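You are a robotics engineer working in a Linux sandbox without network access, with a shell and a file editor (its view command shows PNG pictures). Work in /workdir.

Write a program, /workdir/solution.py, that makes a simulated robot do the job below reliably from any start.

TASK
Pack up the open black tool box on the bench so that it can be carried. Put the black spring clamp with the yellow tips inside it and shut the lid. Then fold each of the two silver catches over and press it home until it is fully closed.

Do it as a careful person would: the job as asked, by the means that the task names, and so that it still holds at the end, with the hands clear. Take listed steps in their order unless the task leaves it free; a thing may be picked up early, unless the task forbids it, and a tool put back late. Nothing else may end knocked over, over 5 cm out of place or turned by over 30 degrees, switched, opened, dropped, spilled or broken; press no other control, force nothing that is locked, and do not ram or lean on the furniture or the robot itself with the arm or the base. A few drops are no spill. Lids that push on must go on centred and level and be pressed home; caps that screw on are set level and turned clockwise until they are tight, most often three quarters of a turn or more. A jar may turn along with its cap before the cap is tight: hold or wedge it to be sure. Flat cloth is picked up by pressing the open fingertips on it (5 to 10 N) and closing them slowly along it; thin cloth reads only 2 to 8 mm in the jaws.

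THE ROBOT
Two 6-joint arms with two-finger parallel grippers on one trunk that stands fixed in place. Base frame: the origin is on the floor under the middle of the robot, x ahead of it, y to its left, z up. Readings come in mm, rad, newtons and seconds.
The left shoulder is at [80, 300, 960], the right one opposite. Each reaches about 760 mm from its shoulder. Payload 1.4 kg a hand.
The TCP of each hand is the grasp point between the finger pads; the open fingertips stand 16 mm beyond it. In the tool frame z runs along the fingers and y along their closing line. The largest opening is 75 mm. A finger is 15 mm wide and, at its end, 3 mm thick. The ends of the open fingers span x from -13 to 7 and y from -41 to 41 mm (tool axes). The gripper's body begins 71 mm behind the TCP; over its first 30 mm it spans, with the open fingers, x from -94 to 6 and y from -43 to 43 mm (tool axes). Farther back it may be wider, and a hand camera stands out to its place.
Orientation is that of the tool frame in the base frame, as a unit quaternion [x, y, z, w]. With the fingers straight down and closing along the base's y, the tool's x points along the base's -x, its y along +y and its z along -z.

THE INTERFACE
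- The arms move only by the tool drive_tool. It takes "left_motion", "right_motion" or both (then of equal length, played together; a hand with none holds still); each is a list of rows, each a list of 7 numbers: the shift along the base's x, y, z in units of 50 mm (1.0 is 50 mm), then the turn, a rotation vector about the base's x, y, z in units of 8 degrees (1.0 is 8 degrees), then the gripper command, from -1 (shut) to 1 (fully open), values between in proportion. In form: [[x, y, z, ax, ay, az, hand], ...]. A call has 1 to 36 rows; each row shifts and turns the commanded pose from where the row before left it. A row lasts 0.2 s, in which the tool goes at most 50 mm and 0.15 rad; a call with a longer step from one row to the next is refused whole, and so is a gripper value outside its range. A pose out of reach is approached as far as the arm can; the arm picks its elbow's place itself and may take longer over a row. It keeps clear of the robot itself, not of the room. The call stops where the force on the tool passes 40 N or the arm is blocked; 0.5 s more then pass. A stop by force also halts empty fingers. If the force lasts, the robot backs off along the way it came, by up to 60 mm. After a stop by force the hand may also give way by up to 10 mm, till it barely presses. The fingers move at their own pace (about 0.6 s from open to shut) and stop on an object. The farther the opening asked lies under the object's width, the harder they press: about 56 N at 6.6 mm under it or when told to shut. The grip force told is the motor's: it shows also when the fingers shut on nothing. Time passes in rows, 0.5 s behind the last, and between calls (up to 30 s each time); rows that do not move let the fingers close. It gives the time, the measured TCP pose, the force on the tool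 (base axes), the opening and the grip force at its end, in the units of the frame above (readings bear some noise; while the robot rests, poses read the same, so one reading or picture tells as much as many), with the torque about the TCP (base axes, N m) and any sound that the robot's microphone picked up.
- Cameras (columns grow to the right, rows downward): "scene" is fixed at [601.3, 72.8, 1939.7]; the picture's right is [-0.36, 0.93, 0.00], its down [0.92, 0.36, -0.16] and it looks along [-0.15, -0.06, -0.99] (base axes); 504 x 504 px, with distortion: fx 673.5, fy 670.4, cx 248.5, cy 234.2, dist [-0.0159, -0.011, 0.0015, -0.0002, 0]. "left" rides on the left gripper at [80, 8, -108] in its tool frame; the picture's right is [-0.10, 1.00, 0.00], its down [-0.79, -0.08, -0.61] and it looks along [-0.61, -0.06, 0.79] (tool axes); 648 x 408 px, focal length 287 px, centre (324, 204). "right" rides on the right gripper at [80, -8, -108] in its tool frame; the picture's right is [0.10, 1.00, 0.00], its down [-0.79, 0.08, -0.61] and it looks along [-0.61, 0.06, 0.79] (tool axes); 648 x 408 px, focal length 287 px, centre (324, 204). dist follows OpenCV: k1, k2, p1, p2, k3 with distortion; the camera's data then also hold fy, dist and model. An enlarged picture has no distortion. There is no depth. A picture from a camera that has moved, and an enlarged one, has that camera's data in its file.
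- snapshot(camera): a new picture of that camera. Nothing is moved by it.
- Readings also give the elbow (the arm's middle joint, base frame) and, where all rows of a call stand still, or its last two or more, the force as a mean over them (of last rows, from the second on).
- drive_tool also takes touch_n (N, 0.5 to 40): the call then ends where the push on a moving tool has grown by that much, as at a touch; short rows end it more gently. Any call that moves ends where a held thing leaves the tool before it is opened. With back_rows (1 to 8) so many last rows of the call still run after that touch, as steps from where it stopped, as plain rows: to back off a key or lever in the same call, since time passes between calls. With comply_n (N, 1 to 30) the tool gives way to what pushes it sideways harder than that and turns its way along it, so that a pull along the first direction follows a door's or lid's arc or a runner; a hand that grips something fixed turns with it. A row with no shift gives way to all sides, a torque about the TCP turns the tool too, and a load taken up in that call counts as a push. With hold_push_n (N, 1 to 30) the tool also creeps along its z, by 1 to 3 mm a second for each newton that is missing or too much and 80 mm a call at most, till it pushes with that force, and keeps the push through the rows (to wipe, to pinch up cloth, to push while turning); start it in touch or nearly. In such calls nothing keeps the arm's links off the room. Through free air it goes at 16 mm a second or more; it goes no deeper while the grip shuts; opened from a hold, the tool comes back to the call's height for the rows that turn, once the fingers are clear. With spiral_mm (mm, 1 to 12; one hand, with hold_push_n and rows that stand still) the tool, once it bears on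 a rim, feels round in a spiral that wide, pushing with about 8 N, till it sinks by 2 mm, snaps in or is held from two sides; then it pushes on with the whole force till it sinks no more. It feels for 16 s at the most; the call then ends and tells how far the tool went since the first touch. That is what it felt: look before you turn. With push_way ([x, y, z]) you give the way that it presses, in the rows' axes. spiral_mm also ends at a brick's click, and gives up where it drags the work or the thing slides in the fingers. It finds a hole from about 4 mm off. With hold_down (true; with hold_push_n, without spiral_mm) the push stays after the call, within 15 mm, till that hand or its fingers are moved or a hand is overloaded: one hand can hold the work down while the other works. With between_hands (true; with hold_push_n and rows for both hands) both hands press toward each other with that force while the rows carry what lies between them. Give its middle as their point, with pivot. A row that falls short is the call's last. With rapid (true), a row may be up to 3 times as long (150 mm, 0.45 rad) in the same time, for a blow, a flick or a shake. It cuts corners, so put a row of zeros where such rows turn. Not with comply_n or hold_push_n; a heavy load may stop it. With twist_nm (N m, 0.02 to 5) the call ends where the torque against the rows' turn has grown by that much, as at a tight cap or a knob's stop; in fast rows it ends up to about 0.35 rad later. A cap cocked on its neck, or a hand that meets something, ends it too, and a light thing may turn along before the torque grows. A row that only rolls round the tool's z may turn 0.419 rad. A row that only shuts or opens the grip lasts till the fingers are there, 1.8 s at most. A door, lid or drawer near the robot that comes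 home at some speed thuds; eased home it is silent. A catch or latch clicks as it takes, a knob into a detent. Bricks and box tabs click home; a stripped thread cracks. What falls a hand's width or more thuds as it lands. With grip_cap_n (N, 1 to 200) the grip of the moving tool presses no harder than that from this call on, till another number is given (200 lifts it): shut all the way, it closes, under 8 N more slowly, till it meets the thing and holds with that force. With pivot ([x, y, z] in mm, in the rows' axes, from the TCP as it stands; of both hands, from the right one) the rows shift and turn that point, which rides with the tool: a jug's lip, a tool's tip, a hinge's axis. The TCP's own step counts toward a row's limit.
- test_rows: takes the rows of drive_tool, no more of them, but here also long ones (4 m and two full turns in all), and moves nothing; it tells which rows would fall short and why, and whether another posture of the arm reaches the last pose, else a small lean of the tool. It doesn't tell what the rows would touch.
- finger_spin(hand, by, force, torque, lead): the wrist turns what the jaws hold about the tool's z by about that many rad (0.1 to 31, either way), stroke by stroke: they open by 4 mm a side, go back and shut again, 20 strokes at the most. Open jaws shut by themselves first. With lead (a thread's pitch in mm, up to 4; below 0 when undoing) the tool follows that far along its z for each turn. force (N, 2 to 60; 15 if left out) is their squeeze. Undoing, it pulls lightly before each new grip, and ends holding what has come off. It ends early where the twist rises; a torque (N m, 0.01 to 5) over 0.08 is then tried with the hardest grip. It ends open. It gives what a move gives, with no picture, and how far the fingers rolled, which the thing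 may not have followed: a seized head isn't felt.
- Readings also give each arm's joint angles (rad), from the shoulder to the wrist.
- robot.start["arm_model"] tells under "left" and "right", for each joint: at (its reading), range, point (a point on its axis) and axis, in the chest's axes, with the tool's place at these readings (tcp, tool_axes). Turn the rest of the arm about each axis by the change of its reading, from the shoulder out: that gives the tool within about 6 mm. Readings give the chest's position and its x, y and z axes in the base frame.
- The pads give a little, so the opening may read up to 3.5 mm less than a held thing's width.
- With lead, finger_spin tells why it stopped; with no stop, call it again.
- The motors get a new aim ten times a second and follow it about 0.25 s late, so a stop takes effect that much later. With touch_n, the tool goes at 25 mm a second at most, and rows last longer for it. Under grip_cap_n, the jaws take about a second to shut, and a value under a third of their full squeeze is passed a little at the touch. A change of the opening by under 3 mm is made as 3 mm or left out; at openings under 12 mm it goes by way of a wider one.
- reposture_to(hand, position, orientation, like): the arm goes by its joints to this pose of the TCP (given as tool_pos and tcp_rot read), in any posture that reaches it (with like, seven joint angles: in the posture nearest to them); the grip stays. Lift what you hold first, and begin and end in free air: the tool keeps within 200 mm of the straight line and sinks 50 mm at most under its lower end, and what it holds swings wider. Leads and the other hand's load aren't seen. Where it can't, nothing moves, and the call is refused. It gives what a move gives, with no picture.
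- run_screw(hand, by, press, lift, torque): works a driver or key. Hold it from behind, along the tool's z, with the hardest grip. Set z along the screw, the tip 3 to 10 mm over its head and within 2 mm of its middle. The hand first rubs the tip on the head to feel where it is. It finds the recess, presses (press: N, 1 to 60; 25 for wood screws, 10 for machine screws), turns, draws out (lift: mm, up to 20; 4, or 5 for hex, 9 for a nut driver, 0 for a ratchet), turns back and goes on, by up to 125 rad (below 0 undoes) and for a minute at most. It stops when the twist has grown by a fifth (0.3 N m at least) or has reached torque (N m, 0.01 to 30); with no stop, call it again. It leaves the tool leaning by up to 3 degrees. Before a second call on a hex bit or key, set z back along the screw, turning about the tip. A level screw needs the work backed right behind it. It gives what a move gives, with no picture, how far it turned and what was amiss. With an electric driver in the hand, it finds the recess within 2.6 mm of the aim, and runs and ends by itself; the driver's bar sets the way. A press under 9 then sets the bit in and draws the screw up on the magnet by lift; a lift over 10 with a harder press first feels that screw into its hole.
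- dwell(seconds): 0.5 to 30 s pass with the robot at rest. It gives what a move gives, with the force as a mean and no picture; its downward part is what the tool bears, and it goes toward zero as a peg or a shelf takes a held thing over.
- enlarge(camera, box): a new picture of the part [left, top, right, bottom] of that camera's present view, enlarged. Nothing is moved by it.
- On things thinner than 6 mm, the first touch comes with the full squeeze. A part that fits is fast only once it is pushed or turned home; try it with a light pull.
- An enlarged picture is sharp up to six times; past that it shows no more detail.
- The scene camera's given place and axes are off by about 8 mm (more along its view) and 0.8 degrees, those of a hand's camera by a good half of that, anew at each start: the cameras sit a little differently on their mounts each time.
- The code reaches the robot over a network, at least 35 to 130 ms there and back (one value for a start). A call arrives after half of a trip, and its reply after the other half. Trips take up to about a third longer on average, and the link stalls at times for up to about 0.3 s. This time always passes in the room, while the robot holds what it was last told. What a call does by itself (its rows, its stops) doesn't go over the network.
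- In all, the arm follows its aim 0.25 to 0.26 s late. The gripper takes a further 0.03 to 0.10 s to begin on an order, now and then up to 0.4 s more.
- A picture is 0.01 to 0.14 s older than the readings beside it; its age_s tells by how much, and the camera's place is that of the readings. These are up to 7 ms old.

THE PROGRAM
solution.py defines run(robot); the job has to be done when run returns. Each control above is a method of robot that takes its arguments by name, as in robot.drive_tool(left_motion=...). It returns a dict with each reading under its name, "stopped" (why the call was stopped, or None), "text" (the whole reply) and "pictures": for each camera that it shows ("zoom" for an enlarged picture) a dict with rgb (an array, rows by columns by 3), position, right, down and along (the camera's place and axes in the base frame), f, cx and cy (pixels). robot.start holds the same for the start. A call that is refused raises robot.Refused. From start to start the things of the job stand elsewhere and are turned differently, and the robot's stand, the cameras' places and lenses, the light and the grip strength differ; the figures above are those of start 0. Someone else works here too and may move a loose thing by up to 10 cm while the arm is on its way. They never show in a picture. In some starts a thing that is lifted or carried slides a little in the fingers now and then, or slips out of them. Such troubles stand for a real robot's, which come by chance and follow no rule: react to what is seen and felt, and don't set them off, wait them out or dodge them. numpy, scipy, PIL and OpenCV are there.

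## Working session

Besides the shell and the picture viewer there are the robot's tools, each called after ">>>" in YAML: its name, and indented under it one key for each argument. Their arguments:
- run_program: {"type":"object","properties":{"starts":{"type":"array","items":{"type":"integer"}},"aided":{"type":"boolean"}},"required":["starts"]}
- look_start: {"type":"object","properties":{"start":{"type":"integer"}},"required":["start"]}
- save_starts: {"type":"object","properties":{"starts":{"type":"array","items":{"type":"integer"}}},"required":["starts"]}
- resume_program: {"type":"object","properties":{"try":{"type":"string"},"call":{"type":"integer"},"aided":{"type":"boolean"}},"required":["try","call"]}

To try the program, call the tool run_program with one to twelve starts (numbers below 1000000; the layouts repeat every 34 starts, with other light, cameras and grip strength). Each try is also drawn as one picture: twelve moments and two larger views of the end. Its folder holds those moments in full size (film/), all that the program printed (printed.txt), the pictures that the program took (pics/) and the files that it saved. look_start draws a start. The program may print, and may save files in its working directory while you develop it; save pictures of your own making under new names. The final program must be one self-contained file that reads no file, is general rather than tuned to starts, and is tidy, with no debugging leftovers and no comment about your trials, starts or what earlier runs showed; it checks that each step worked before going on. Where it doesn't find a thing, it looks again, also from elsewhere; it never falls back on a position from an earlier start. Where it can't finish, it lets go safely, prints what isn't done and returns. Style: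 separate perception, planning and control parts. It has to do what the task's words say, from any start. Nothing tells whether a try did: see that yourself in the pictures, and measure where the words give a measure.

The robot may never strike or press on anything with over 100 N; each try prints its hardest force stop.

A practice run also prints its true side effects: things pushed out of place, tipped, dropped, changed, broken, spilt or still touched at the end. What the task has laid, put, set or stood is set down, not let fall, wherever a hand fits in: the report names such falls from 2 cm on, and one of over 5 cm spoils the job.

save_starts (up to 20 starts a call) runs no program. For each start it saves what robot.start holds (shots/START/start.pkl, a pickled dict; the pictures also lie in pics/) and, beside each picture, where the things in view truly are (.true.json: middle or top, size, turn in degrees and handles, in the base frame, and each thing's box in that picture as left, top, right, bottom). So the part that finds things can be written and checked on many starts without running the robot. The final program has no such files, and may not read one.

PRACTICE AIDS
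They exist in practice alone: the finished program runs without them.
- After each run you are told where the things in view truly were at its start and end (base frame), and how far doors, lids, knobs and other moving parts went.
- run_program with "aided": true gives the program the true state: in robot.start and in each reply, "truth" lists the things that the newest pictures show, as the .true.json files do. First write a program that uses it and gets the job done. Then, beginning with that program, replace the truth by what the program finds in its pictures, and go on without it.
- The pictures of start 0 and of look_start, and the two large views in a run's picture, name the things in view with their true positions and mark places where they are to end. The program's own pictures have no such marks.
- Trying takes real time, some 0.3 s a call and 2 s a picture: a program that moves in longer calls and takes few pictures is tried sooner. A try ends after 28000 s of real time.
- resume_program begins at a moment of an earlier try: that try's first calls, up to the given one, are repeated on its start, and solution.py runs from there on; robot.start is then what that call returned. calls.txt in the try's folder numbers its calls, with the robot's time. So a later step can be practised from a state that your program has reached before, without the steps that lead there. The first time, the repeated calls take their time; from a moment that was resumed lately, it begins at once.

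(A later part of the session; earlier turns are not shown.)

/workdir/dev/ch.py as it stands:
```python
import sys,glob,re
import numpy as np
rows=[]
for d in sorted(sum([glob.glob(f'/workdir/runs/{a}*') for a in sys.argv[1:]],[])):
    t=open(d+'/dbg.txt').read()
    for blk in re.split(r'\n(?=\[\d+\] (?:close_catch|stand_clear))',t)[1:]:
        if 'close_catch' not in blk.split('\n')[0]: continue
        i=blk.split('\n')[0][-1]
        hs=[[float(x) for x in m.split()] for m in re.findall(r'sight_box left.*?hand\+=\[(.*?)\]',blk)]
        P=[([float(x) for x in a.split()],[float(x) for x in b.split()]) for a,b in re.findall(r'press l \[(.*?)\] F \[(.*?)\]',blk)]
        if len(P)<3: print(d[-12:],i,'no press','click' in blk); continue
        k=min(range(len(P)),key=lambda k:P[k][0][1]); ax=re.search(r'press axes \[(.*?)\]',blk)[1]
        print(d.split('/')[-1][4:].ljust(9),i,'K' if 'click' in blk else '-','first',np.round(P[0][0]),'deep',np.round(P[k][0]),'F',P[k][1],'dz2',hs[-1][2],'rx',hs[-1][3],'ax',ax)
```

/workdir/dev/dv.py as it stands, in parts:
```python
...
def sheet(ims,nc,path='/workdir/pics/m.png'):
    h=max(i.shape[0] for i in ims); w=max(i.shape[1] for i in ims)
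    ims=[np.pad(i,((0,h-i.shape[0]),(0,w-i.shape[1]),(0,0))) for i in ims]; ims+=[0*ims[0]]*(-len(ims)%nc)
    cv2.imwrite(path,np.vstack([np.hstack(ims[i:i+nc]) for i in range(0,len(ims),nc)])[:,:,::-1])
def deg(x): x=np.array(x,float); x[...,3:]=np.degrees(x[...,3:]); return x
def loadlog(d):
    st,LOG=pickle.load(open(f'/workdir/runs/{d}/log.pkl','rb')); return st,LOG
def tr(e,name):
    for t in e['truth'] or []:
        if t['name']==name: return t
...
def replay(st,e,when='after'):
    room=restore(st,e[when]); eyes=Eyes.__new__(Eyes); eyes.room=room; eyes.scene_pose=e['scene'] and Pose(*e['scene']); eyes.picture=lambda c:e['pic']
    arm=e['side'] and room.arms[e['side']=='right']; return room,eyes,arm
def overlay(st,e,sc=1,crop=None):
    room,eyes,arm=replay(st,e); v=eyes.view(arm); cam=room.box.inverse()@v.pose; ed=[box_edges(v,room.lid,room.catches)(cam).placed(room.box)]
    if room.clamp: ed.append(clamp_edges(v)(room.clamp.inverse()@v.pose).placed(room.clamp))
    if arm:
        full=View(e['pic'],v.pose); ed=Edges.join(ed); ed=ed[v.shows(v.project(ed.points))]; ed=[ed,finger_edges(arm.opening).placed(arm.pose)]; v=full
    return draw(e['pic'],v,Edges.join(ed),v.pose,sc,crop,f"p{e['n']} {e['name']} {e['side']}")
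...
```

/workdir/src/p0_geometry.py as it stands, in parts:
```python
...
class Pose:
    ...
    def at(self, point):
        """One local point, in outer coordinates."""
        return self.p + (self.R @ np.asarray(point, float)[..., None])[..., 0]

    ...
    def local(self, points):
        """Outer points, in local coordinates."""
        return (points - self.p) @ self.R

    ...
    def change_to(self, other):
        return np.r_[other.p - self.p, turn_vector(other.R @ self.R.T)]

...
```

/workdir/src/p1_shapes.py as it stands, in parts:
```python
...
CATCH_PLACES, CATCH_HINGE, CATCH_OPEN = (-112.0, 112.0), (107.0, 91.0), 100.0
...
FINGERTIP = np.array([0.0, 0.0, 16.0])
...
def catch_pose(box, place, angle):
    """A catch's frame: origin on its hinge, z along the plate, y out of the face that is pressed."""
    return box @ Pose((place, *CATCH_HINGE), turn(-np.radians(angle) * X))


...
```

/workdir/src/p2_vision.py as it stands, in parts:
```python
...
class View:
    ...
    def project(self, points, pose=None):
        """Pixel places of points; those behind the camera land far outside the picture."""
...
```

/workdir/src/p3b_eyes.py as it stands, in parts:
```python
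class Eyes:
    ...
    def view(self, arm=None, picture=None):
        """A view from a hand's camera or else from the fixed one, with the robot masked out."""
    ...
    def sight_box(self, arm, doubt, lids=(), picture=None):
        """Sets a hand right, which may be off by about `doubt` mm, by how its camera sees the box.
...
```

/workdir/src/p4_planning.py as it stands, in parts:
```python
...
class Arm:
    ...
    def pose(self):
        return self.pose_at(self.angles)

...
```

>>> run_program:
  starts: [113,115,13,107]
  aided: true

```text
start 113: the program ran to its end; ended at 356 s after 201 calls; force stops 0; side effects: none; picture: runs/035_start113/film.png
truly, at the start (base frame, mm): spring clamp middle [626.0, 164.0, 872.0], turned -8.0 degrees; tool box middle [570.0, -35.0, 921.0], turned 180.0 degrees; tool box lid middle [570.0, -209.0, 1079.0], turned to 105.0 degrees (shut 0.0, open 105.0); tool box left catch middle [682.0, 105.0, 939.0], turned to 100.0 degrees (shut 0.0, open 100.0); tool box right catch middle [458.0, 105.0, 939.0], turned to 100.0 degrees (shut 0.0, open 100.0); a tuning peg middle [483.0, -365.0, 939.0], turned to -0.0 degrees (shut -180.0, open 180.0); low e tuning peg middle [483.0, -415.0, 939.0], turned to -180.0 degrees (shut -180.0, open 180.0); microfibre cloth middle [415.0, -507.0, 863.0], its own corners [[487.0, -587.0, 863.0], [494.0, -440.0, 866.0], [347.0, -430.0, 866.0], [340.0, -577.0, 864.0]], 100% lying open; b tuning peg middle [597.0, -365.0, 939.0], turned to -90.0 degrees (shut -180.0, open 180.0); top e tuning peg middle [597.0, -415.0, 939.0], turned to 0.0 degrees (shut -180.0, open 180.0); cork neck rest middle [540.0, -580.0, 893.0], turned 90.0 degrees; marker pen middle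 [730.0, 150.0, 869.0], turned 90.0 degrees
truly, at the end (base frame, mm): tool box middle [593.0, -31.0, 921.0], turned 180.0 degrees; tool box lid middle [593.0, -28.0, 1026.0], turned to -0.0 degrees (shut 0.0, open 105.0); tool box left catch middle [705.0, 81.0, 986.0], turned to 0.0 degrees (shut 0.0, open 100.0); tool box right catch middle [481.0, 83.0, 986.0], turned to 3.8 degrees (shut 0.0, open 100.0); d tuning peg middle [483.0, -315.0, 939.0], turned to 90.0 degrees (shut -180.0, open 180.0); a tuning peg middle [483.0, -365.0, 939.0], turned to -0.0 degrees (shut -180.0, open 180.0); low e tuning peg middle [483.0, -415.0, 939.0], turned to -180.0 degrees (shut -180.0, open 180.0); marker pen middle [730.0, 150.0, 869.0], turned 90.0 degrees; g tuning peg middle [597.0, -315.0, 939.0], turned to 0.0 degrees (shut -180.0, open 180.0); b tuning peg middle [597.0, -365.0, 939.0], turned to -90.0 degrees (shut -180.0, open 180.0); top e tuning peg middle [597.0, -415.0, 939.0], turned to 0.0 degrees (shut -180.0, open 180.0)
truly, parts that move: tool box lid turns from 0 (shut) to 105 (open) degrees: 105 at the start, -0 to 105 on the way, -0 at the end; tool box left catch turns from 0 (shut) to 100 (open) degrees: 100 at the start, -0 to 100 on the way, 0 at the end; tool box right catch turns from 0 (shut) to 100 (open) degrees: 100 at the start, 3.3 to 100 on the way, 3.8 at the end; a tuning peg turns from -180 (shut) to 180 (open) degrees: -0 at the start, -0 to -0 on the way, -0 at the end; low e tuning peg turns from -180 (shut) to 180 (open) degrees: -180 at the start, -180 to -180 on the way, -180 at the end; b tuning peg turns from -180 (shut) to 180 (open) degrees: -90 at the start, -90 to -90 on the way, -90 at the end; top e tuning peg turns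 from -180 (shut) to 180 (open) degrees: 0 at the start, 0 to 0 on the way, 0 at the end; label printer lid turns from 0 (shut) to 95 (open) degrees: -0 at the start, -0 to -0 on the way, -0 at the end
Not done: closing the near catch (it did not take).

start 115: the program ran to its end; ended at 260 s after 124 calls; force stops 0; side effects: none; picture: runs/035_start115/film.png
truly, at the start (base frame, mm): spring clamp middle [611.0, 239.0, 872.0], turned -64.0 degrees; tool box middle [620.0, 15.0, 921.0], turned 180.0 degrees; tool box lid middle [620.0, -159.0, 1079.0], turned to 105.0 degrees (shut 0.0, open 105.0); tool box left catch middle [732.0, 155.0, 939.0], turned to 100.0 degrees (shut 0.0, open 100.0); tool box right catch middle [508.0, 155.0, 939.0], turned to 100.0 degrees (shut 0.0, open 100.0); a tuning peg middle [533.0, -315.0, 939.0], turned to -0.0 degrees (shut -180.0, open 180.0); microfibre cloth middle [465.0, -457.0, 863.0], its own corners [[537.0, -537.0, 863.0], [544.0, -390.0, 866.0], [397.0, -380.0, 866.0], [390.0, -527.0, 864.0]], 100% lying open; b tuning peg middle [647.0, -315.0, 939.0], turned to -90.0 degrees (shut -180.0, open 180.0); top e tuning peg middle [647.0, -365.0, 939.0], turned to 0.0 degrees (shut -180.0, open 180.0); cork neck rest middle [590.0, -530.0, 893.0], turned 90.0 degrees; label printer plug middle [750.0, -130.0, 872.0], turned 90.0 degrees; marker pen middle [780.0, 200.0, 869.0], turned 90.0 degrees
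truly, at the end (base frame, mm): tool box middle [629.0, 19.0, 922.0], turned -179.0 degrees; tool box lid middle [629.0, 23.0, 1026.0], turned to -0.0 degrees (shut 0.0, open 105.0); tool box left catch middle [740.0, 133.0, 986.0], turned to 0.0 degrees (shut 0.0, open 100.0); tool box right catch middle [516.0, 131.0, 986.0], turned to 0.0 degrees (shut 0.0, open 100.0); d tuning peg middle [533.0, -265.0, 939.0], turned to 90.0 degrees (shut -180.0, open 180.0); a tuning peg middle [533.0, -315.0, 939.0], turned to -0.0 degrees (shut -180.0, open 180.0); marker pen middle [780.0, 200.0, 869.0], turned 90.0 degrees; low e tuning peg middle [533.0, -365.0, 939.0], turned to -180.0 degrees (shut -180.0, open 180.0); g tuning peg middle [647.0, -265.0, 939.0], turned to 0.0 degrees (shut -180.0, open 180.0); b tuning peg middle [647.0, -315.0, 939.0], turned to -90.0 degrees (shut -180.0, open 180.0)
truly, parts that move: tool box lid turns from 0 (shut) to 105 (open) degrees: 105 at the start, -0 to 105 on the way, -0 at the end; tool box left catch turns from 0 (shut) to 100 (open) degrees: 100 at the start, -0 to 100 on the way, 0 at the end; tool box right catch turns from 0 (shut) to 100 (open) degrees: 100 at the start, 0 to 100 on the way, 0 at the end; a tuning peg turns from -180 (shut) to 180 (open) degrees: -0 at the start, -0 to -0 on the way, -0 at the end; b tuning peg turns from -180 (shut) to 180 (open) degrees: -90 at the start, -90 to -90 on the way, -90 at the end; top e tuning peg turns from -180 (shut) to 180 (open) degrees: 0 at the start, 0 to 0 on the way, 0 at the end; guitar low e string slides from 0 (shut) to 3 (open) mm: -0 at the start, -0 to -0 on the way, -0 at the end; guitar a string slides from 0 (shut) to 3 (open) mm: -0 at the start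, -0 to -0 on the way, -0 at the end

start 13: the program ran to its end; ended at 226 s after 110 calls; force stops 0; side effects: none; picture: runs/035_start13/film.png
truly, at the start (base frame, mm): spring clamp middle [611.0, 239.0, 872.0], turned -64.0 degrees; tool box middle [620.0, 15.0, 921.0], turned 180.0 degrees; tool box lid middle [620.0, -159.0, 1079.0], turned to 105.0 degrees (shut 0.0, open 105.0); tool box left catch middle [732.0, 155.0, 939.0], turned to 100.0 degrees (shut 0.0, open 100.0); tool box right catch middle [508.0, 155.0, 939.0], turned to 100.0 degrees (shut 0.0, open 100.0); a tuning peg middle [533.0, -315.0, 939.0], turned to -0.0 degrees (shut -180.0, open 180.0); microfibre cloth middle [465.0, -457.0, 863.0], its own corners [[537.0, -537.0, 863.0], [544.0, -390.0, 866.0], [397.0, -380.0, 866.0], [390.0, -527.0, 864.0]], 100% lying open; b tuning peg middle [647.0, -315.0, 939.0], turned to -90.0 degrees (shut -180.0, open 180.0); top e tuning peg middle [647.0, -365.0, 939.0], turned to 0.0 degrees (shut -180.0, open 180.0); cork neck rest middle [590.0, -530.0, 893.0], turned 90.0 degrees; marker pen middle [780.0, 200.0, 869.0], turned 90.0 degrees
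truly, at the end (base frame, mm): tool box middle [626.0, 17.0, 922.0], turned -180.0 degrees; tool box lid middle [626.0, 20.0, 1026.0], turned to -0.0 degrees (shut 0.0, open 105.0); tool box left catch middle [737.0, 130.0, 986.0], turned to 0.0 degrees (shut 0.0, open 100.0); tool box right catch middle [513.0, 129.0, 986.0], turned to 0.0 degrees (shut 0.0, open 100.0); d tuning peg middle [533.0, -265.0, 939.0], turned to 90.0 degrees (shut -180.0, open 180.0); a tuning peg middle [533.0, -315.0, 939.0], turned to -0.0 degrees (shut -180.0, open 180.0); low e tuning peg middle [533.0, -365.0, 939.0], turned to -180.0 degrees (shut -180.0, open 180.0); g tuning peg middle [647.0, -265.0, 939.0], turned to 0.0 degrees (shut -180.0, open 180.0); marker pen middle [780.0, 200.0, 869.0], turned 90.0 degrees; b tuning peg middle [647.0, -315.0, 939.0], turned to -90.0 degrees (shut -180.0, open 180.0)
truly, parts that move: tool box lid turns from 0 (shut) to 105 (open) degrees: 105 at the start, -0 to 105 on the way, -0 at the end; tool box left catch turns from 0 (shut) to 100 (open) degrees: 100 at the start, -0 to 100 on the way, 0 at the end; tool box right catch turns from 0 (shut) to 100 (open) degrees: 100 at the start, -0 to 100 on the way, 0 at the end; a tuning peg turns from -180 (shut) to 180 (open) degrees: -0 at the start, -0 to -0 on the way, -0 at the end; b tuning peg turns from -180 (shut) to 180 (open) degrees: -90 at the start, -90 to -90 on the way, -90 at the end; top e tuning peg turns from -180 (shut) to 180 (open) degrees: 0 at the start, 0 to 0 on the way, 0 at the end; low e tuning peg turns from -180 (shut) to 180 (open) degrees: -180 at the start, -180 to -180 on the way, -180 at the end; label printer lid turns from 0 (shut) to 95 (open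) degrees: -0 at the start, -0 to -0 on the way, -0 at the end

start 107: the program ran to its end; ended at 228 s after 113 calls; force stops 0; side effects: none; picture: runs/035_start107/film.png
truly, at the start (base frame, mm): spring clamp middle [552.0, 118.0, 872.0], turned 143.0 degrees; tool box middle [520.0, -85.0, 921.0], turned 180.0 degrees; tool box lid middle [520.0, -259.0, 1079.0], turned to 105.0 degrees (shut 0.0, open 105.0); tool box left catch middle [632.0, 55.0, 939.0], turned to 100.0 degrees (shut 0.0, open 100.0); tool box right catch middle [408.0, 55.0, 939.0], turned to 100.0 degrees (shut 0.0, open 100.0); a tuning peg middle [433.0, -415.0, 939.0], turned to -0.0 degrees (shut -180.0, open 180.0); microfibre cloth middle [365.0, -557.0, 863.0], its own corners [[437.0, -637.0, 863.0], [444.0, -490.0, 866.0], [297.0, -480.0, 866.0], [290.0, -627.0, 864.0]], 100% lying open; b tuning peg middle [547.0, -415.0, 939.0], turned to -90.0 degrees (shut -180.0, open 180.0); top e tuning peg middle [547.0, -465.0, 939.0], turned to 0.0 degrees (shut -180.0, open 180.0); cork neck rest middle [490.0, -630.0, 893.0], turned 90.0 degrees; marker pen middle [680.0, 100.0, 869.0], turned 90.0 degrees
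truly, at the end (base frame, mm): tool box middle [524.0, -82.0, 921.0], turned 179.0 degrees; tool box lid middle [524.0, -78.0, 1026.0], turned to -0.0 degrees (shut 0.0, open 105.0); tool box left catch middle [637.0, 30.0, 986.0], turned to 0.0 degrees (shut 0.0, open 100.0); tool box right catch middle [413.0, 32.0, 986.0], turned to 0.0 degrees (shut 0.0, open 100.0); d tuning peg middle [433.0, -365.0, 939.0], turned to 90.0 degrees (shut -180.0, open 180.0); a tuning peg middle [433.0, -415.0, 939.0], turned to -0.0 degrees (shut -180.0, open 180.0); marker pen middle [680.0, 100.0, 869.0], turned 90.0 degrees; low e tuning peg middle [433.0, -465.0, 939.0], turned to -180.0 degrees (shut -180.0, open 180.0); g tuning peg middle [547.0, -365.0, 939.0], turned to 0.0 degrees (shut -180.0, open 180.0)
truly, parts that move: tool box lid turns from 0 (shut) to 105 (open) degrees: 105 at the start, -0 to 105 on the way, -0 at the end; tool box left catch turns from 0 (shut) to 100 (open) degrees: 100 at the start, -0 to 100 on the way, 0 at the end; tool box right catch turns from 0 (shut) to 100 (open) degrees: 100 at the start, -0 to 100 on the way, 0 at the end; a tuning peg turns from -180 (shut) to 180 (open) degrees: -0 at the start, -0 to -0 on the way, -0 at the end; b tuning peg turns from -180 (shut) to 180 (open) degrees: -90 at the start, -90 to -90 on the way, -90 at the end; top e tuning peg turns from -180 (shut) to 180 (open) degrees: 0 at the start, 0 to 0 on the way, 0 at the end; label printer lid turns from 0 (shut) to 95 (open) degrees: -0 at the start, -0 to -0 on the way, -0 at the end; g tuning peg turns from -180 (shut) to 180 (open) degrees: 0 at the start, 0 to 0 on the way, 0 at the end
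```

```bash
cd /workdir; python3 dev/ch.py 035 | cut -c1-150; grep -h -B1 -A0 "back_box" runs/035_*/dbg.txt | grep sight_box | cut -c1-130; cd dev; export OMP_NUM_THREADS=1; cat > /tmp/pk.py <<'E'
from dv import *
ims=[]
for run in ('035_start113','035_start115','035_start13','035_start107'):
    st,LOG=loadlog(run); es=[e for e in LOG if e['name']=='sight_box' and e['args'] and e['args'][0]==5.01]
    for e in es[:1]+es[-1:]:
        e2=dict(e); e2['after']=e['before']
        im=overlay(st,e2,1.0); ims.append(im)
sheet(ims,2)
E
PYTHONPATH=.:$PYTHONPATH python3 /tmp/pk.py
```

```text
start107  0 K first [-114.  132.  142.] deep [-112.  119.  140.] F [-5.0, 16.0, -2.0] dz2 1.3 rx 0.2 ax  26. -96. -14.
start107  1 K first [109. 130. 146.] deep [108. 122. 148.] F [-1.0, 15.0, 1.0] dz2 0.1 rx 0.2 ax  26. -96. -13.
start113  0 - first [-111.  134.  149.] deep [-111.  103.  146.] F [-1.0, 29.0, -1.0] dz2 3.3 rx 0.0 ax  27. -95. -13.
start113  0 - first [-114.  134.  147.] deep [-116.  102.  144.] F [-6.0, 32.0, 11.0] dz2 3.6 rx 0.1 ax  25. -96. -13.
start113  0 - first [-112.  130.  147.] deep [-112.  101.  147.] F [-3.0, 32.0, 2.0] dz2 5.1 rx 0.1 ax  26. -96. -13.
start113  1 K first [109. 129. 140.] deep [110. 116. 140.] F [-5.0, 15.0, -1.0] dz2 0.3 rx -0.1 ax  38. -92. -13.
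start115  0 K first [-114.  130.  144.] deep [-114.  110.  144.] F [-1.0, 19.0, -1.0] dz2 -2.4 rx 0.5 ax  38. -92. -13.
start115  1 K first [109. 124. 142.] deep [108. 109. 142.] F [-9.0, 14.0, -1.0] dz2 -3.9 rx 0.3 ax  38. -91. -14.
start13   0 K first [-114.  131.  145.] deep [-113.  110.  144.] F [3.0, 18.0, -2.0] dz2 -1.8 rx 0.6 ax  38. -92. -14.
start13   1 K first [110. 126. 148.] deep [108. 117. 148.] F [-8.0, 11.0, -1.0] dz2 -3.9 rx 0.3 ax  38. -92. -13.
  [66/p23] sight_box left -> True lid 0.0 [(0.64, 126, 48)] hand+=[-1.8 -0.8  1.3  0.2 -0.1  0.3] TRUE box [520. -83.] -180.0 [-0.
  [95/p27] sight_box left -> True lid 0.0 [(0.68, 104, 53)] hand+=[-2.2 -0.4  0.1  0.2  0.8  0.6] TRUE box [523. -82.] 179.0 [-0.0
  [65/p23] sight_box left -> True lid 0.0 [(0.6, 138, 42)] hand+=[-4.3 -2.9  3.3  0.  -0.4  0.4] TRUE box [570. -34.] 180.0 [-0.0,
  [105/p27] sight_box left -> True lid 0.0 [(0.63, 124, 44)] hand+=[-4.5 -3.6  3.6  0.1 -0.4  0.1] TRUE box [576. -33.] 180.0 [-0.
  [142/p31] sight_box left -> True lid 0.0 [(0.57, 138, 35)] hand+=[-3.9 -1.3  5.1  0.1 -0.1  0.4] TRUE box [579. -32.] 180.0 [-0.
  [180/p35] sight_box left -> True lid 0.0 [(0.67, 112, 64)] hand+=[-2.8 -3.2  0.3 -0.1 -0.1 -0. ] TRUE box [586. -32.] 179.0 [-0.
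  [72/p28] sight_box left -> True lid 0.0 [(0.61, 135, 43)] hand+=[-0.7 -0.2 -2.4  0.5 -0.1  0.2] TRUE box [620.  16.] -180.0 [-0.
  [104/p32] sight_box left -> True lid 0.0 [(0.68, 110, 64)] hand+=[ 1.4 -1.9 -3.9  0.3 -0.  -0.6] TRUE box [624.  18.] -180.0 [-0
  [62/p23] sight_box left -> True lid 0.0 [(0.62, 126, 44)] hand+=[-0.5 -0.7 -1.8  0.6 -0.1  0.2] TRUE box [620.  16.] 180.0 [-0.0
  [93/p27] sight_box left -> True lid 0.0 [(0.7, 103, 61)] hand+=[ 0.9 -0.9 -3.9  0.3  0.2 -0.6] TRUE box [625.  17.] -180.0 [-0.0
```

View /workdir/pics/m.png

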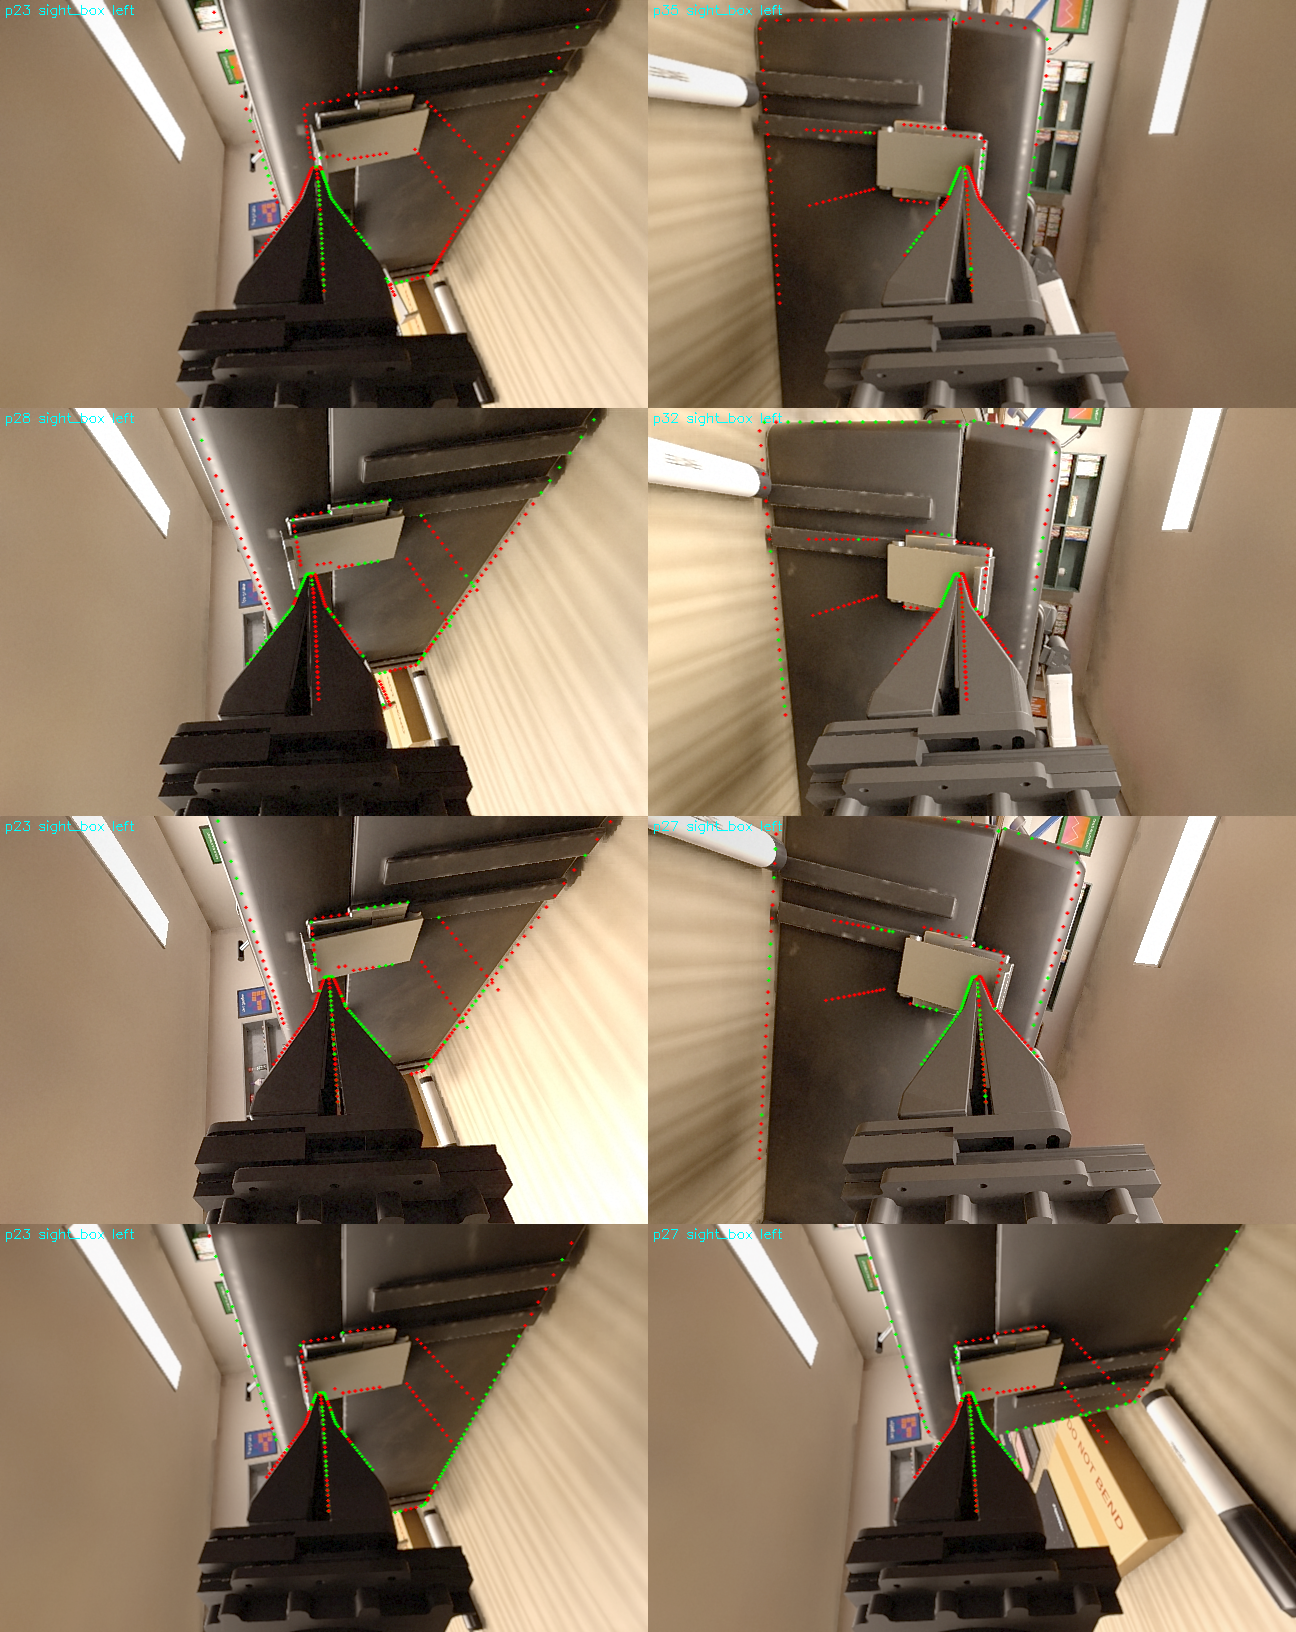

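```bash
cd /workdir/dev; export OMP_NUM_THREADS=1; cat > /tmp/pk2.py <<'E'
from dv import *
ims=[]
for run in ('035_start113','035_start115','035_start107'):
    st,LOG=loadlog(run); es=[e for e in LOG if e['name']=='sight_box' and e['args'] and e['args'][0]==5.01]
    for k,e in enumerate(es[:1]+es[-1:]):
        room,eyes,arm=replay(st,e,'before'); room.catches[k]=4.0; h=arm.pose
        _l=locate
        def locate(*a,**kw):
            s=_l(*a,**kw); print('  ',round(s.support,2),s.count,end=' '); return s
        ok=eyes.sight_box(arm,5); locate=_l
        print(run,k,ok,deg(h.change_to(arm.pose)),room.box.local(arm.pose.at(FINGERTIP)), [tr(e,n)['now'] for n in ('tool box right catch','tool box left catch') if tr(e,n)])
        v=eyes.view(arm); cp=catch_pose(room.box,CATCH_PLACES[k],4.0); c=v.project(cp.at((0,7,36))[None])[0]
        sc=4.4; x0,y0=int(c[0]-75),int(c[1]-55)
        im=cv2.resize((255*(e['pic']['rgb'][y0:y0+110,x0:x0+150]/255.)**.7).astype(np.uint8),None,fx=sc,fy=sc,interpolation=cv2.INTER_CUBIC)
        for z in range(0,71,5):
            for x in (-16.6,16.6):
                p=(v.project(cp.at((x,7,z))[None])[0]-(x0,y0)+.5)*sc; p=tuple(int(a) for a in p)
                cv2.circle(im,p,2,(255,0,0),-1)
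                if z%10==0: cv2.putText(im,str(z),(p[0]-6,p[1]-6),0,.4,(0,255,255))
        ims.append(im)
sheet(ims,2)
E
PYTHONPATH=.:$PYTHONPATH python3 /tmp/pk2.py
```

```text
035_start113 0 True [-4.  -0.9  4.9 -0.1 -0.2  0.1] [-113.8  136.2  150. ] [3.8, 100.0]
035_start113 1 False [0. 0. 0. 0. 0. 0.] [111.2 132.  140.3] [3.8, 3.8]
035_start115 0 True [-4.   5.7  3.3  0.3  0.1  0. ] [-115.8  139.3  145.1] [3.8, 100.0]
035_start115 1 False [0. 0. 0. 0. 0. 0.] [111.9 133.2 135.7] [0.0, 14.9]
035_start107 0 False [0. 0. 0. 0. 0. 0.] [-112.2  134.3  140.2] [3.8, 100.0]
035_start107 1 False [0. 0. 0. 0. 0. 0.] [111.2 133.1 143.9] [0.0, 3.8]
```

View /workdir/pics/m.png

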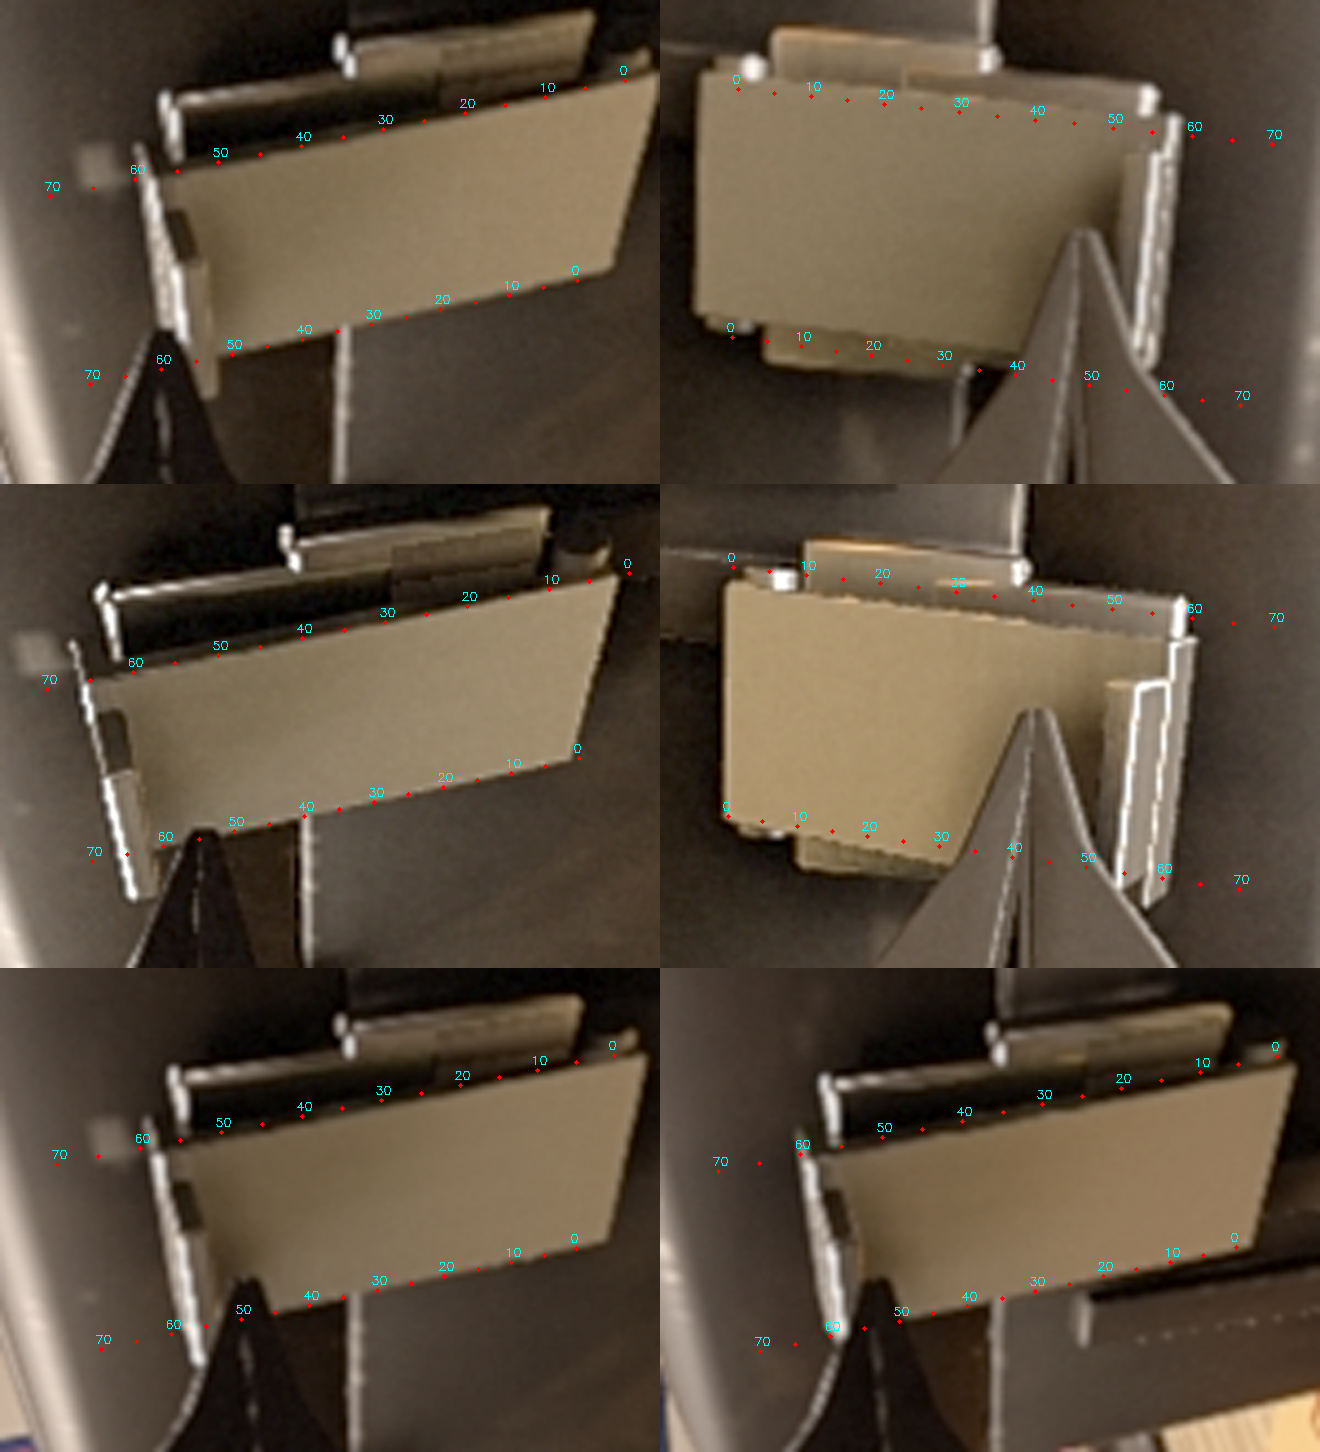

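```bash
cd /workdir; sed -n 1,236p src/p2_vision.py; sed -n 1,200p src/p0_geometry.py | grep -n "def \|^class \|^import\|^from"
```

```text
# ============================================================================= perception

SHADE, YELLOW, BLUE = 0, 1, 2
MODEL_GRAIN = 0.5  # mm
CHANCE_SUPPORT = 0.42  # the share of its edges that a wrongly placed model may find


class View:
    """A picture with its camera. Its maps are low on dark things, low on yellow things and high on white things."""

    def __init__(self, picture, pose=None):
        axes = np.column_stack([picture["right"], picture["down"], picture["along"]])
        self.pose = pose or Pose(picture["position"], Rotation.from_matrix(axes).as_matrix())
        self.focus = np.array([picture["f"], picture.get("fy", picture["f"])])
        self.centre = np.array([picture["cx"], picture["cy"]]) - 0.5
        self.distortion = picture.get("dist")
        rgb = cv2.GaussianBlur(np.asarray(picture["rgb"], np.float32), (0, 0), 0.8)
        red, green, blue = cv2.split(rgb)
        yellow = (np.minimum(red, green) - blue - 0.7 * np.abs(red - green)) / (np.maximum(red, green) + 60)
        self.maps = np.dstack([1.4 * np.log(rgb.mean(2) + 50), -4 * yellow, np.log(blue + 30)])
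        self.usable = np.ones(red.shape, np.uint8)

    def project(self, points, pose=None):
        """Pixel places of points; those behind the camera land far outside the picture."""
        seen = (pose or self.pose).local(points)
        flat = seen[..., :2] / np.maximum(seen[..., 2:], 1.0)
        if self.distortion is not None:
            k1, k2, p1, p2, k3 = self.distortion
            x, y = np.moveaxis(np.clip(flat, -1, 1), -1, 0)
            r = x * x + y * y
            bend = k1 * r + k2 * r ** 2 + k3 * r ** 3
            flat = flat + np.stack([x * bend + 2 * p1 * x * y + p2 * (r + 2 * x * x),
                                    y * bend + 2 * p2 * x * y + p1 * (r + 2 * y * y)], -1)
        return np.clip(self.centre + self.focus * flat, -2e4, 2e4)

    def hide(self, points):
        """Leaves the part of the picture that these points enclose out of all fits."""
        ahead = points[self.pose.local(points)[:, 2] > 10]
        if len(ahead) > 2:
            outline = cv2.convexHull(self.project(ahead).astype(np.int32))
            cv2.fillConvexPoly(self.usable, outline, 0)
            cv2.polylines(self.usable, [outline], True, 0, 14)

    def hide_balls(self, balls, margin):
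        for ball, pixel, seen in zip(balls, self.project(balls[:, :3]), self.pose.local(balls[:, :3])):
            if seen[2] > ball[3] + margin:
                radius = self.focus[0] * (ball[3] + margin) * np.linalg.norm(seen) / seen[2] ** 2
                cv2.circle(self.usable, (int(pixel[0]), int(pixel[1])), int(min(radius, 2000)), 0, -1)

    def shows(self, pixels):
        height, width = self.usable.shape
        u, v = np.moveaxis(np.round(pixels).astype(int), -1, 0)
        inside = (u > 2) & (v > 2) & (u < width - 3) & (v < height - 3)
        return inside & (self.usable[v.clip(0, height - 1), u.clip(0, width - 1)] > 0)


def sample(image, pixels):
    """Values of an image at a two-dimensional array of pixel places."""
    return cv2.remap(image, pixels.astype(np.float32), None, cv2.INTER_LINEAR, borderMode=cv2.BORDER_REPLICATE)


class Edges:
    """Points on edges of a thing. Toward `outward` the edge's map rises; if not `signed`, it may also fall."""

    def __init__(self, points, tangents, outward, channel=SHADE, signed=True):
        self.points, self.tangents = points, tangents
        self.outward = np.broadcast_to(outward, points.shape)
        self.channel = np.broadcast_to(channel, len(points))
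        self.signed = np.broadcast_to(signed, len(points))

    def columns(self):
        return self.points, self.tangents, self.outward, self.channel, self.signed

    def __getitem__(self, index):
        return Edges(*(column[index] for column in self.columns()))

    @staticmethod
    def join(parts):
        return Edges(*map(np.concatenate, zip(*(part.columns() for part in parts))))

    def placed(self, pose):
        return Edges(pose.place(self.points), self.tangents @ pose.R.T, self.outward @ pose.R.T,
                     self.channel, self.signed)

    def normals(self, view, camera):
        """Steps outward across the edges in the picture: of a pixel, or of more where a model is not that fine."""
        pixels = view.project(self.points, camera)
        across = unit(view.project(self.points + self.tangents, camera) - pixels)[:, ::-1] * [1, -1]
        side = dot(across, view.project(self.points + self.outward, camera) - pixels)
        size = np.maximum(MODEL_GRAIN * view.focus[0] / np.maximum(camera.local(self.points)[:, 2], 30), 1)
        return across * np.where(side < 0, -size, size)[:, None]


class Fit:
    """How a model lies on a picture: its parameters, and what share of its visible edges is found.

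    Each edge point counts by the length that it stands for in the picture.
    """

    def __init__(self, x, found=(), lengths=()):
        self.x, self.count = x, len(found)
        self.support = np.average(found, weights=lengths) if self.count else 0.0
        self.merit = (self.support - CHANCE_SUPPORT) * np.sum(lengths)


def edge_offsets(view, edges, pixels, normals, reach):
    """For each edge point, how far across it the best matching edge lies, and how strong that is (0 to 1)."""
    steps = np.arange(-reach - 2, reach + 3.0)
    places = pixels[:, None] + steps[:, None] * normals[:, None]
    profiles = sample(view.maps, places)[np.arange(len(pixels)), :, edges.channel]
    slope = (profiles[:, 2:] - profiles[:, :-2]) / 2
    slope = np.where(edges.signed[:, None], slope, np.maximum(slope, -0.7 * slope))
    before, here, after = slope[:, :-2], slope[:, 1:-1], slope[:, 2:]
    strength = np.clip(here / 0.12, 0, None) * (here >= before) * (here > after) * view.shows(places[:, 2:-2])
    best = np.argmax(np.sqrt(strength) * np.exp(-(steps[2:-2] / (reach + 1)) ** 2), axis=1)
    pick = np.arange(len(pixels)), best
    between = 0.5 * (before - after)[pick] / np.minimum((before - 2 * here + after)[pick], -1e-6)
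    return steps[2:-2][best] + between.clip(-1, 1), np.minimum(strength[pick], 1)


def refine(view, edges_for, camera_for, spread, x, reaches):
    """Moves the parameters x until the model's edges lie on the picture's; `spread` is their prior."""
    fit = Fit(x)
    for reach in reaches:
        camera = camera_for(x)
        edges = edges_for(camera)
        edges = edges[view.shows(view.project(edges.points, camera))]
        if len(edges.points) < 12:
            return Fit(x)
        pixels, normals = view.project(edges.points, camera), edges.normals(view, camera)
        offsets, strength = edge_offsets(view, edges, pixels, normals, reach)
        slopes = np.stack([dot(view.project(edges.points, camera_for(x + step)) - pixels, normals)
                           for step in np.diag(spread / 100)], -1) * 100 / dot(normals, normals)[:, None]
        apart = np.linalg.norm(np.diff(pixels, axis=0), axis=1).clip(0.1, 12) / 4
        lengths = np.minimum(np.r_[apart, np.inf], np.r_[np.inf, apart])
        step = np.zeros(len(x))
        for width in (reach, reach / 2, reach / 4):
            misses = (offsets - slopes @ step) / max(width, 0.8)
            weights = 0.25 * np.sqrt(lengths) * strength / (1 + misses ** 2) ** 2
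            information = slopes.T @ (slopes * weights[:, None]) + np.eye(len(x))
            step = np.linalg.solve(information, slopes.T @ (weights * offsets) - x / spread)
        x = x + step * spread
        fit = Fit(x, np.minimum(2 * strength, 1) * np.exp(-((offsets - slopes @ step) / 2) ** 2), lengths)
    return fit


def fit_model(view, edges_for, camera_for, spread, guesses=None, tries=5):
    """Lays a model on a picture. camera_for(x) gives the camera in the model's frame for parameters x."""
    spread = np.asarray(spread, float)
    if guesses is None:
        guesses = np.random.default_rng(0).normal(size=(3000, len(spread))) * spread
    camera = camera_for(0 * spread)
    edges = edges_for(camera)
    edges = edges[view.shows(view.project(edges.points, camera))]
    starts = [0 * spread]
    if len(edges.points) >= 12:
        edges = edges[::max(1, len(edges.points) // 120)]
        blurred = cv2.GaussianBlur(view.maps, (0, 0), 4.0)
        across = 5 * edges.normals(view, camera)
        cameras = camera_for(guesses)
        pixels = view.project(edges.points, Pose(cameras.p[:, None], cameras.R))
        rise = sample(blurred, pixels + across) - sample(blurred, pixels - across)
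        rise = rise[:, np.arange(len(across)), edges.channel] * view.shows(pixels)
        rise = np.where(edges.signed, rise, np.maximum(rise, -0.5 * rise))
        starts += list(guesses[np.argsort(-np.tanh(rise / 0.5).mean(1))[:tries]])
    fits = [refine(view, edges_for, camera_for, spread, x, (12, 8, 5, 3, 3)) for x in starts]
    return max(fits, key=lambda fit: fit.merit - np.sum((fit.x / spread) ** 2))


def finger_edges(opening):
    """The outline of both fingers as the hand camera sees it, in the tool frame."""
    parts = []
    for side in (-1, 1):
        inner = side * opening / 2
        back = [(FINGER_EDGE, inner + side * thickness, z) for z, _, thickness in FINGER[:6]]
        slant = [(FINGER_EDGE, inner, FINGERTIP[2])] + [(low, inner, z) for z, low, _ in FINGER[:5]]
        tip = [slant[0], back[0]]
        for line, outward, spacing in ((tip, Z, 0.7), (slant, -side * Y, 2.5), (back, side * Y, 2.0)):
            parts.append(Edges(*resample(line, spacing), outward))
    return Edges.join(parts)


def rounded_ring(half_x, low_y, high_y, radius, z):
    """Points round a level rectangle with round corners."""
    corners = ((half_x - radius, high_y - radius), (radius - half_x, high_y - radius),
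               (radius - half_x, low_y + radius), (half_x - radius, low_y + radius))
    ring = [(x + radius * np.cos(a), y + radius * np.sin(a), z)
            for quarter, (x, y) in enumerate(corners) for a in np.pi / 2 * (quarter + np.linspace(0, 1, 4))]
    return np.vstack([ring, resample(ring + ring[:1], 25)[0]])


def plate_edges(x, half_width, y, low, high, sides=(0, 1, 2, 3), signed=True):
    """The rim of a bright upright plate that faces along y; its sides count from the lower one."""
    corners = np.array([(x - half_width, y, low), (x + half_width, y, low), (x + half_width, y, high),
                        (x - half_width, y, high), (x - half_width, y, low)])
    lines = (resample(corners[side:side + 2], 4) for side in sides)
    return Edges.join([Edges(points, tangents, np.cross(tangents, Y), SHADE, signed) for points, tangents in lines])


def rounded_block(centre, half_sizes, radius, yaw=0.0):
    """Points on the round corners of a level block."""
    ways = unit(grid([0, 1, 2], [0, 1, 2], [0, 1, 2])[1:])
    corners = grid([-1, 1], [-1, 1], [-1, 1])[:, None] * (np.subtract(half_sizes, radius) + radius * ways)
    return Pose.flat(*centre, yaw).place(corners.reshape(-1, 3))


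def outline_edges(view, solids, camera, spacing, channel):
    """The common outline of convex solids, each given by points on it."""
    outlines = []
    for solid in solids:
        solid = solid[camera.local(solid)[:, 2] > 15]
        if len(solid) > 2:
            pixels = view.project(solid, camera).astype(np.float32)
            order = cv2.convexHull(pixels, returnPoints=False)[:, 0]
            outlines.append((solid[np.r_[order, order[0]]], pixels[order]))
    parts = []
    for corners, own in outlines:
        points, tangents = resample(corners, spacing)
        outward = unit(np.cross(tangents, points - camera.p))
        outward *= np.sign(dot(outward, points - corners.mean(0)))[:, None]
        others = [polygon for _, polygon in outlines if polygon is not own]
        beside = view.project(points[:, None] + outward[:, None] * [[0.5], [8]], camera).tolist()
        free = [all(cv2.pointPolygonTest(polygon, pixel, False) < 0 for polygon in others for pixel in pair)
                for pair in beside]
        parts.append(Edges(points, tangents, outward, channel)[np.array(free)])
    return parts


def box_solids(lid):
    """Points on the box's body and on its lid, in the box frame."""
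    body = [rounded_ring(BOX_HALF_LENGTH - inset, inset - BOX_HALF_WIDTH, BOX_HALF_WIDTH - inset, 5, z)
            for inset, z in ((BOX_TAPER, 0), (0, BOX_HEIGHT))]
    cover = [rounded_ring(LID_HALF_LENGTH - inset, 2 + inset, LID_DEPTH - inset, 11, z)
             for inset, z in ((0, 3), (3.2, LID_HEIGHT - 5.4), (8.6, LID_HEIGHT))]
    return np.vstack(body), lid_pose(Pose(), lid).place(np.vstack(cover))

7:from collections import namedtuple
8:from contextlib import suppress
9:from copy import copy
10:from functools import partial
12:import cv2
13:import numpy as np
14:from scipy.spatial.transform import Rotation
21:def unit(v):
26:def dot(a, b):
30:def turn(vector):
35:def turn_vector(matrix):
39:def grid(*axes):
44:def resample(corners, spacing):
54:class Pose:
57:    def __init__(self, position=(0, 0, 0), axes=np.eye(3)):
62:    def flat(x, y, z, yaw):
66:    def yaw(self):
69:    def at(self, point):
73:    def place(self, points):
77:    def local(self, points):
81:    def __matmul__(self, inner):
84:    def __getitem__(self, index):
87:    def inverse(self):
91:    def shifted(self, shift):
94:    def nudged(self, change):
98:    def change_to(self, other):
101:    def distance_to(self, other, radius):
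```

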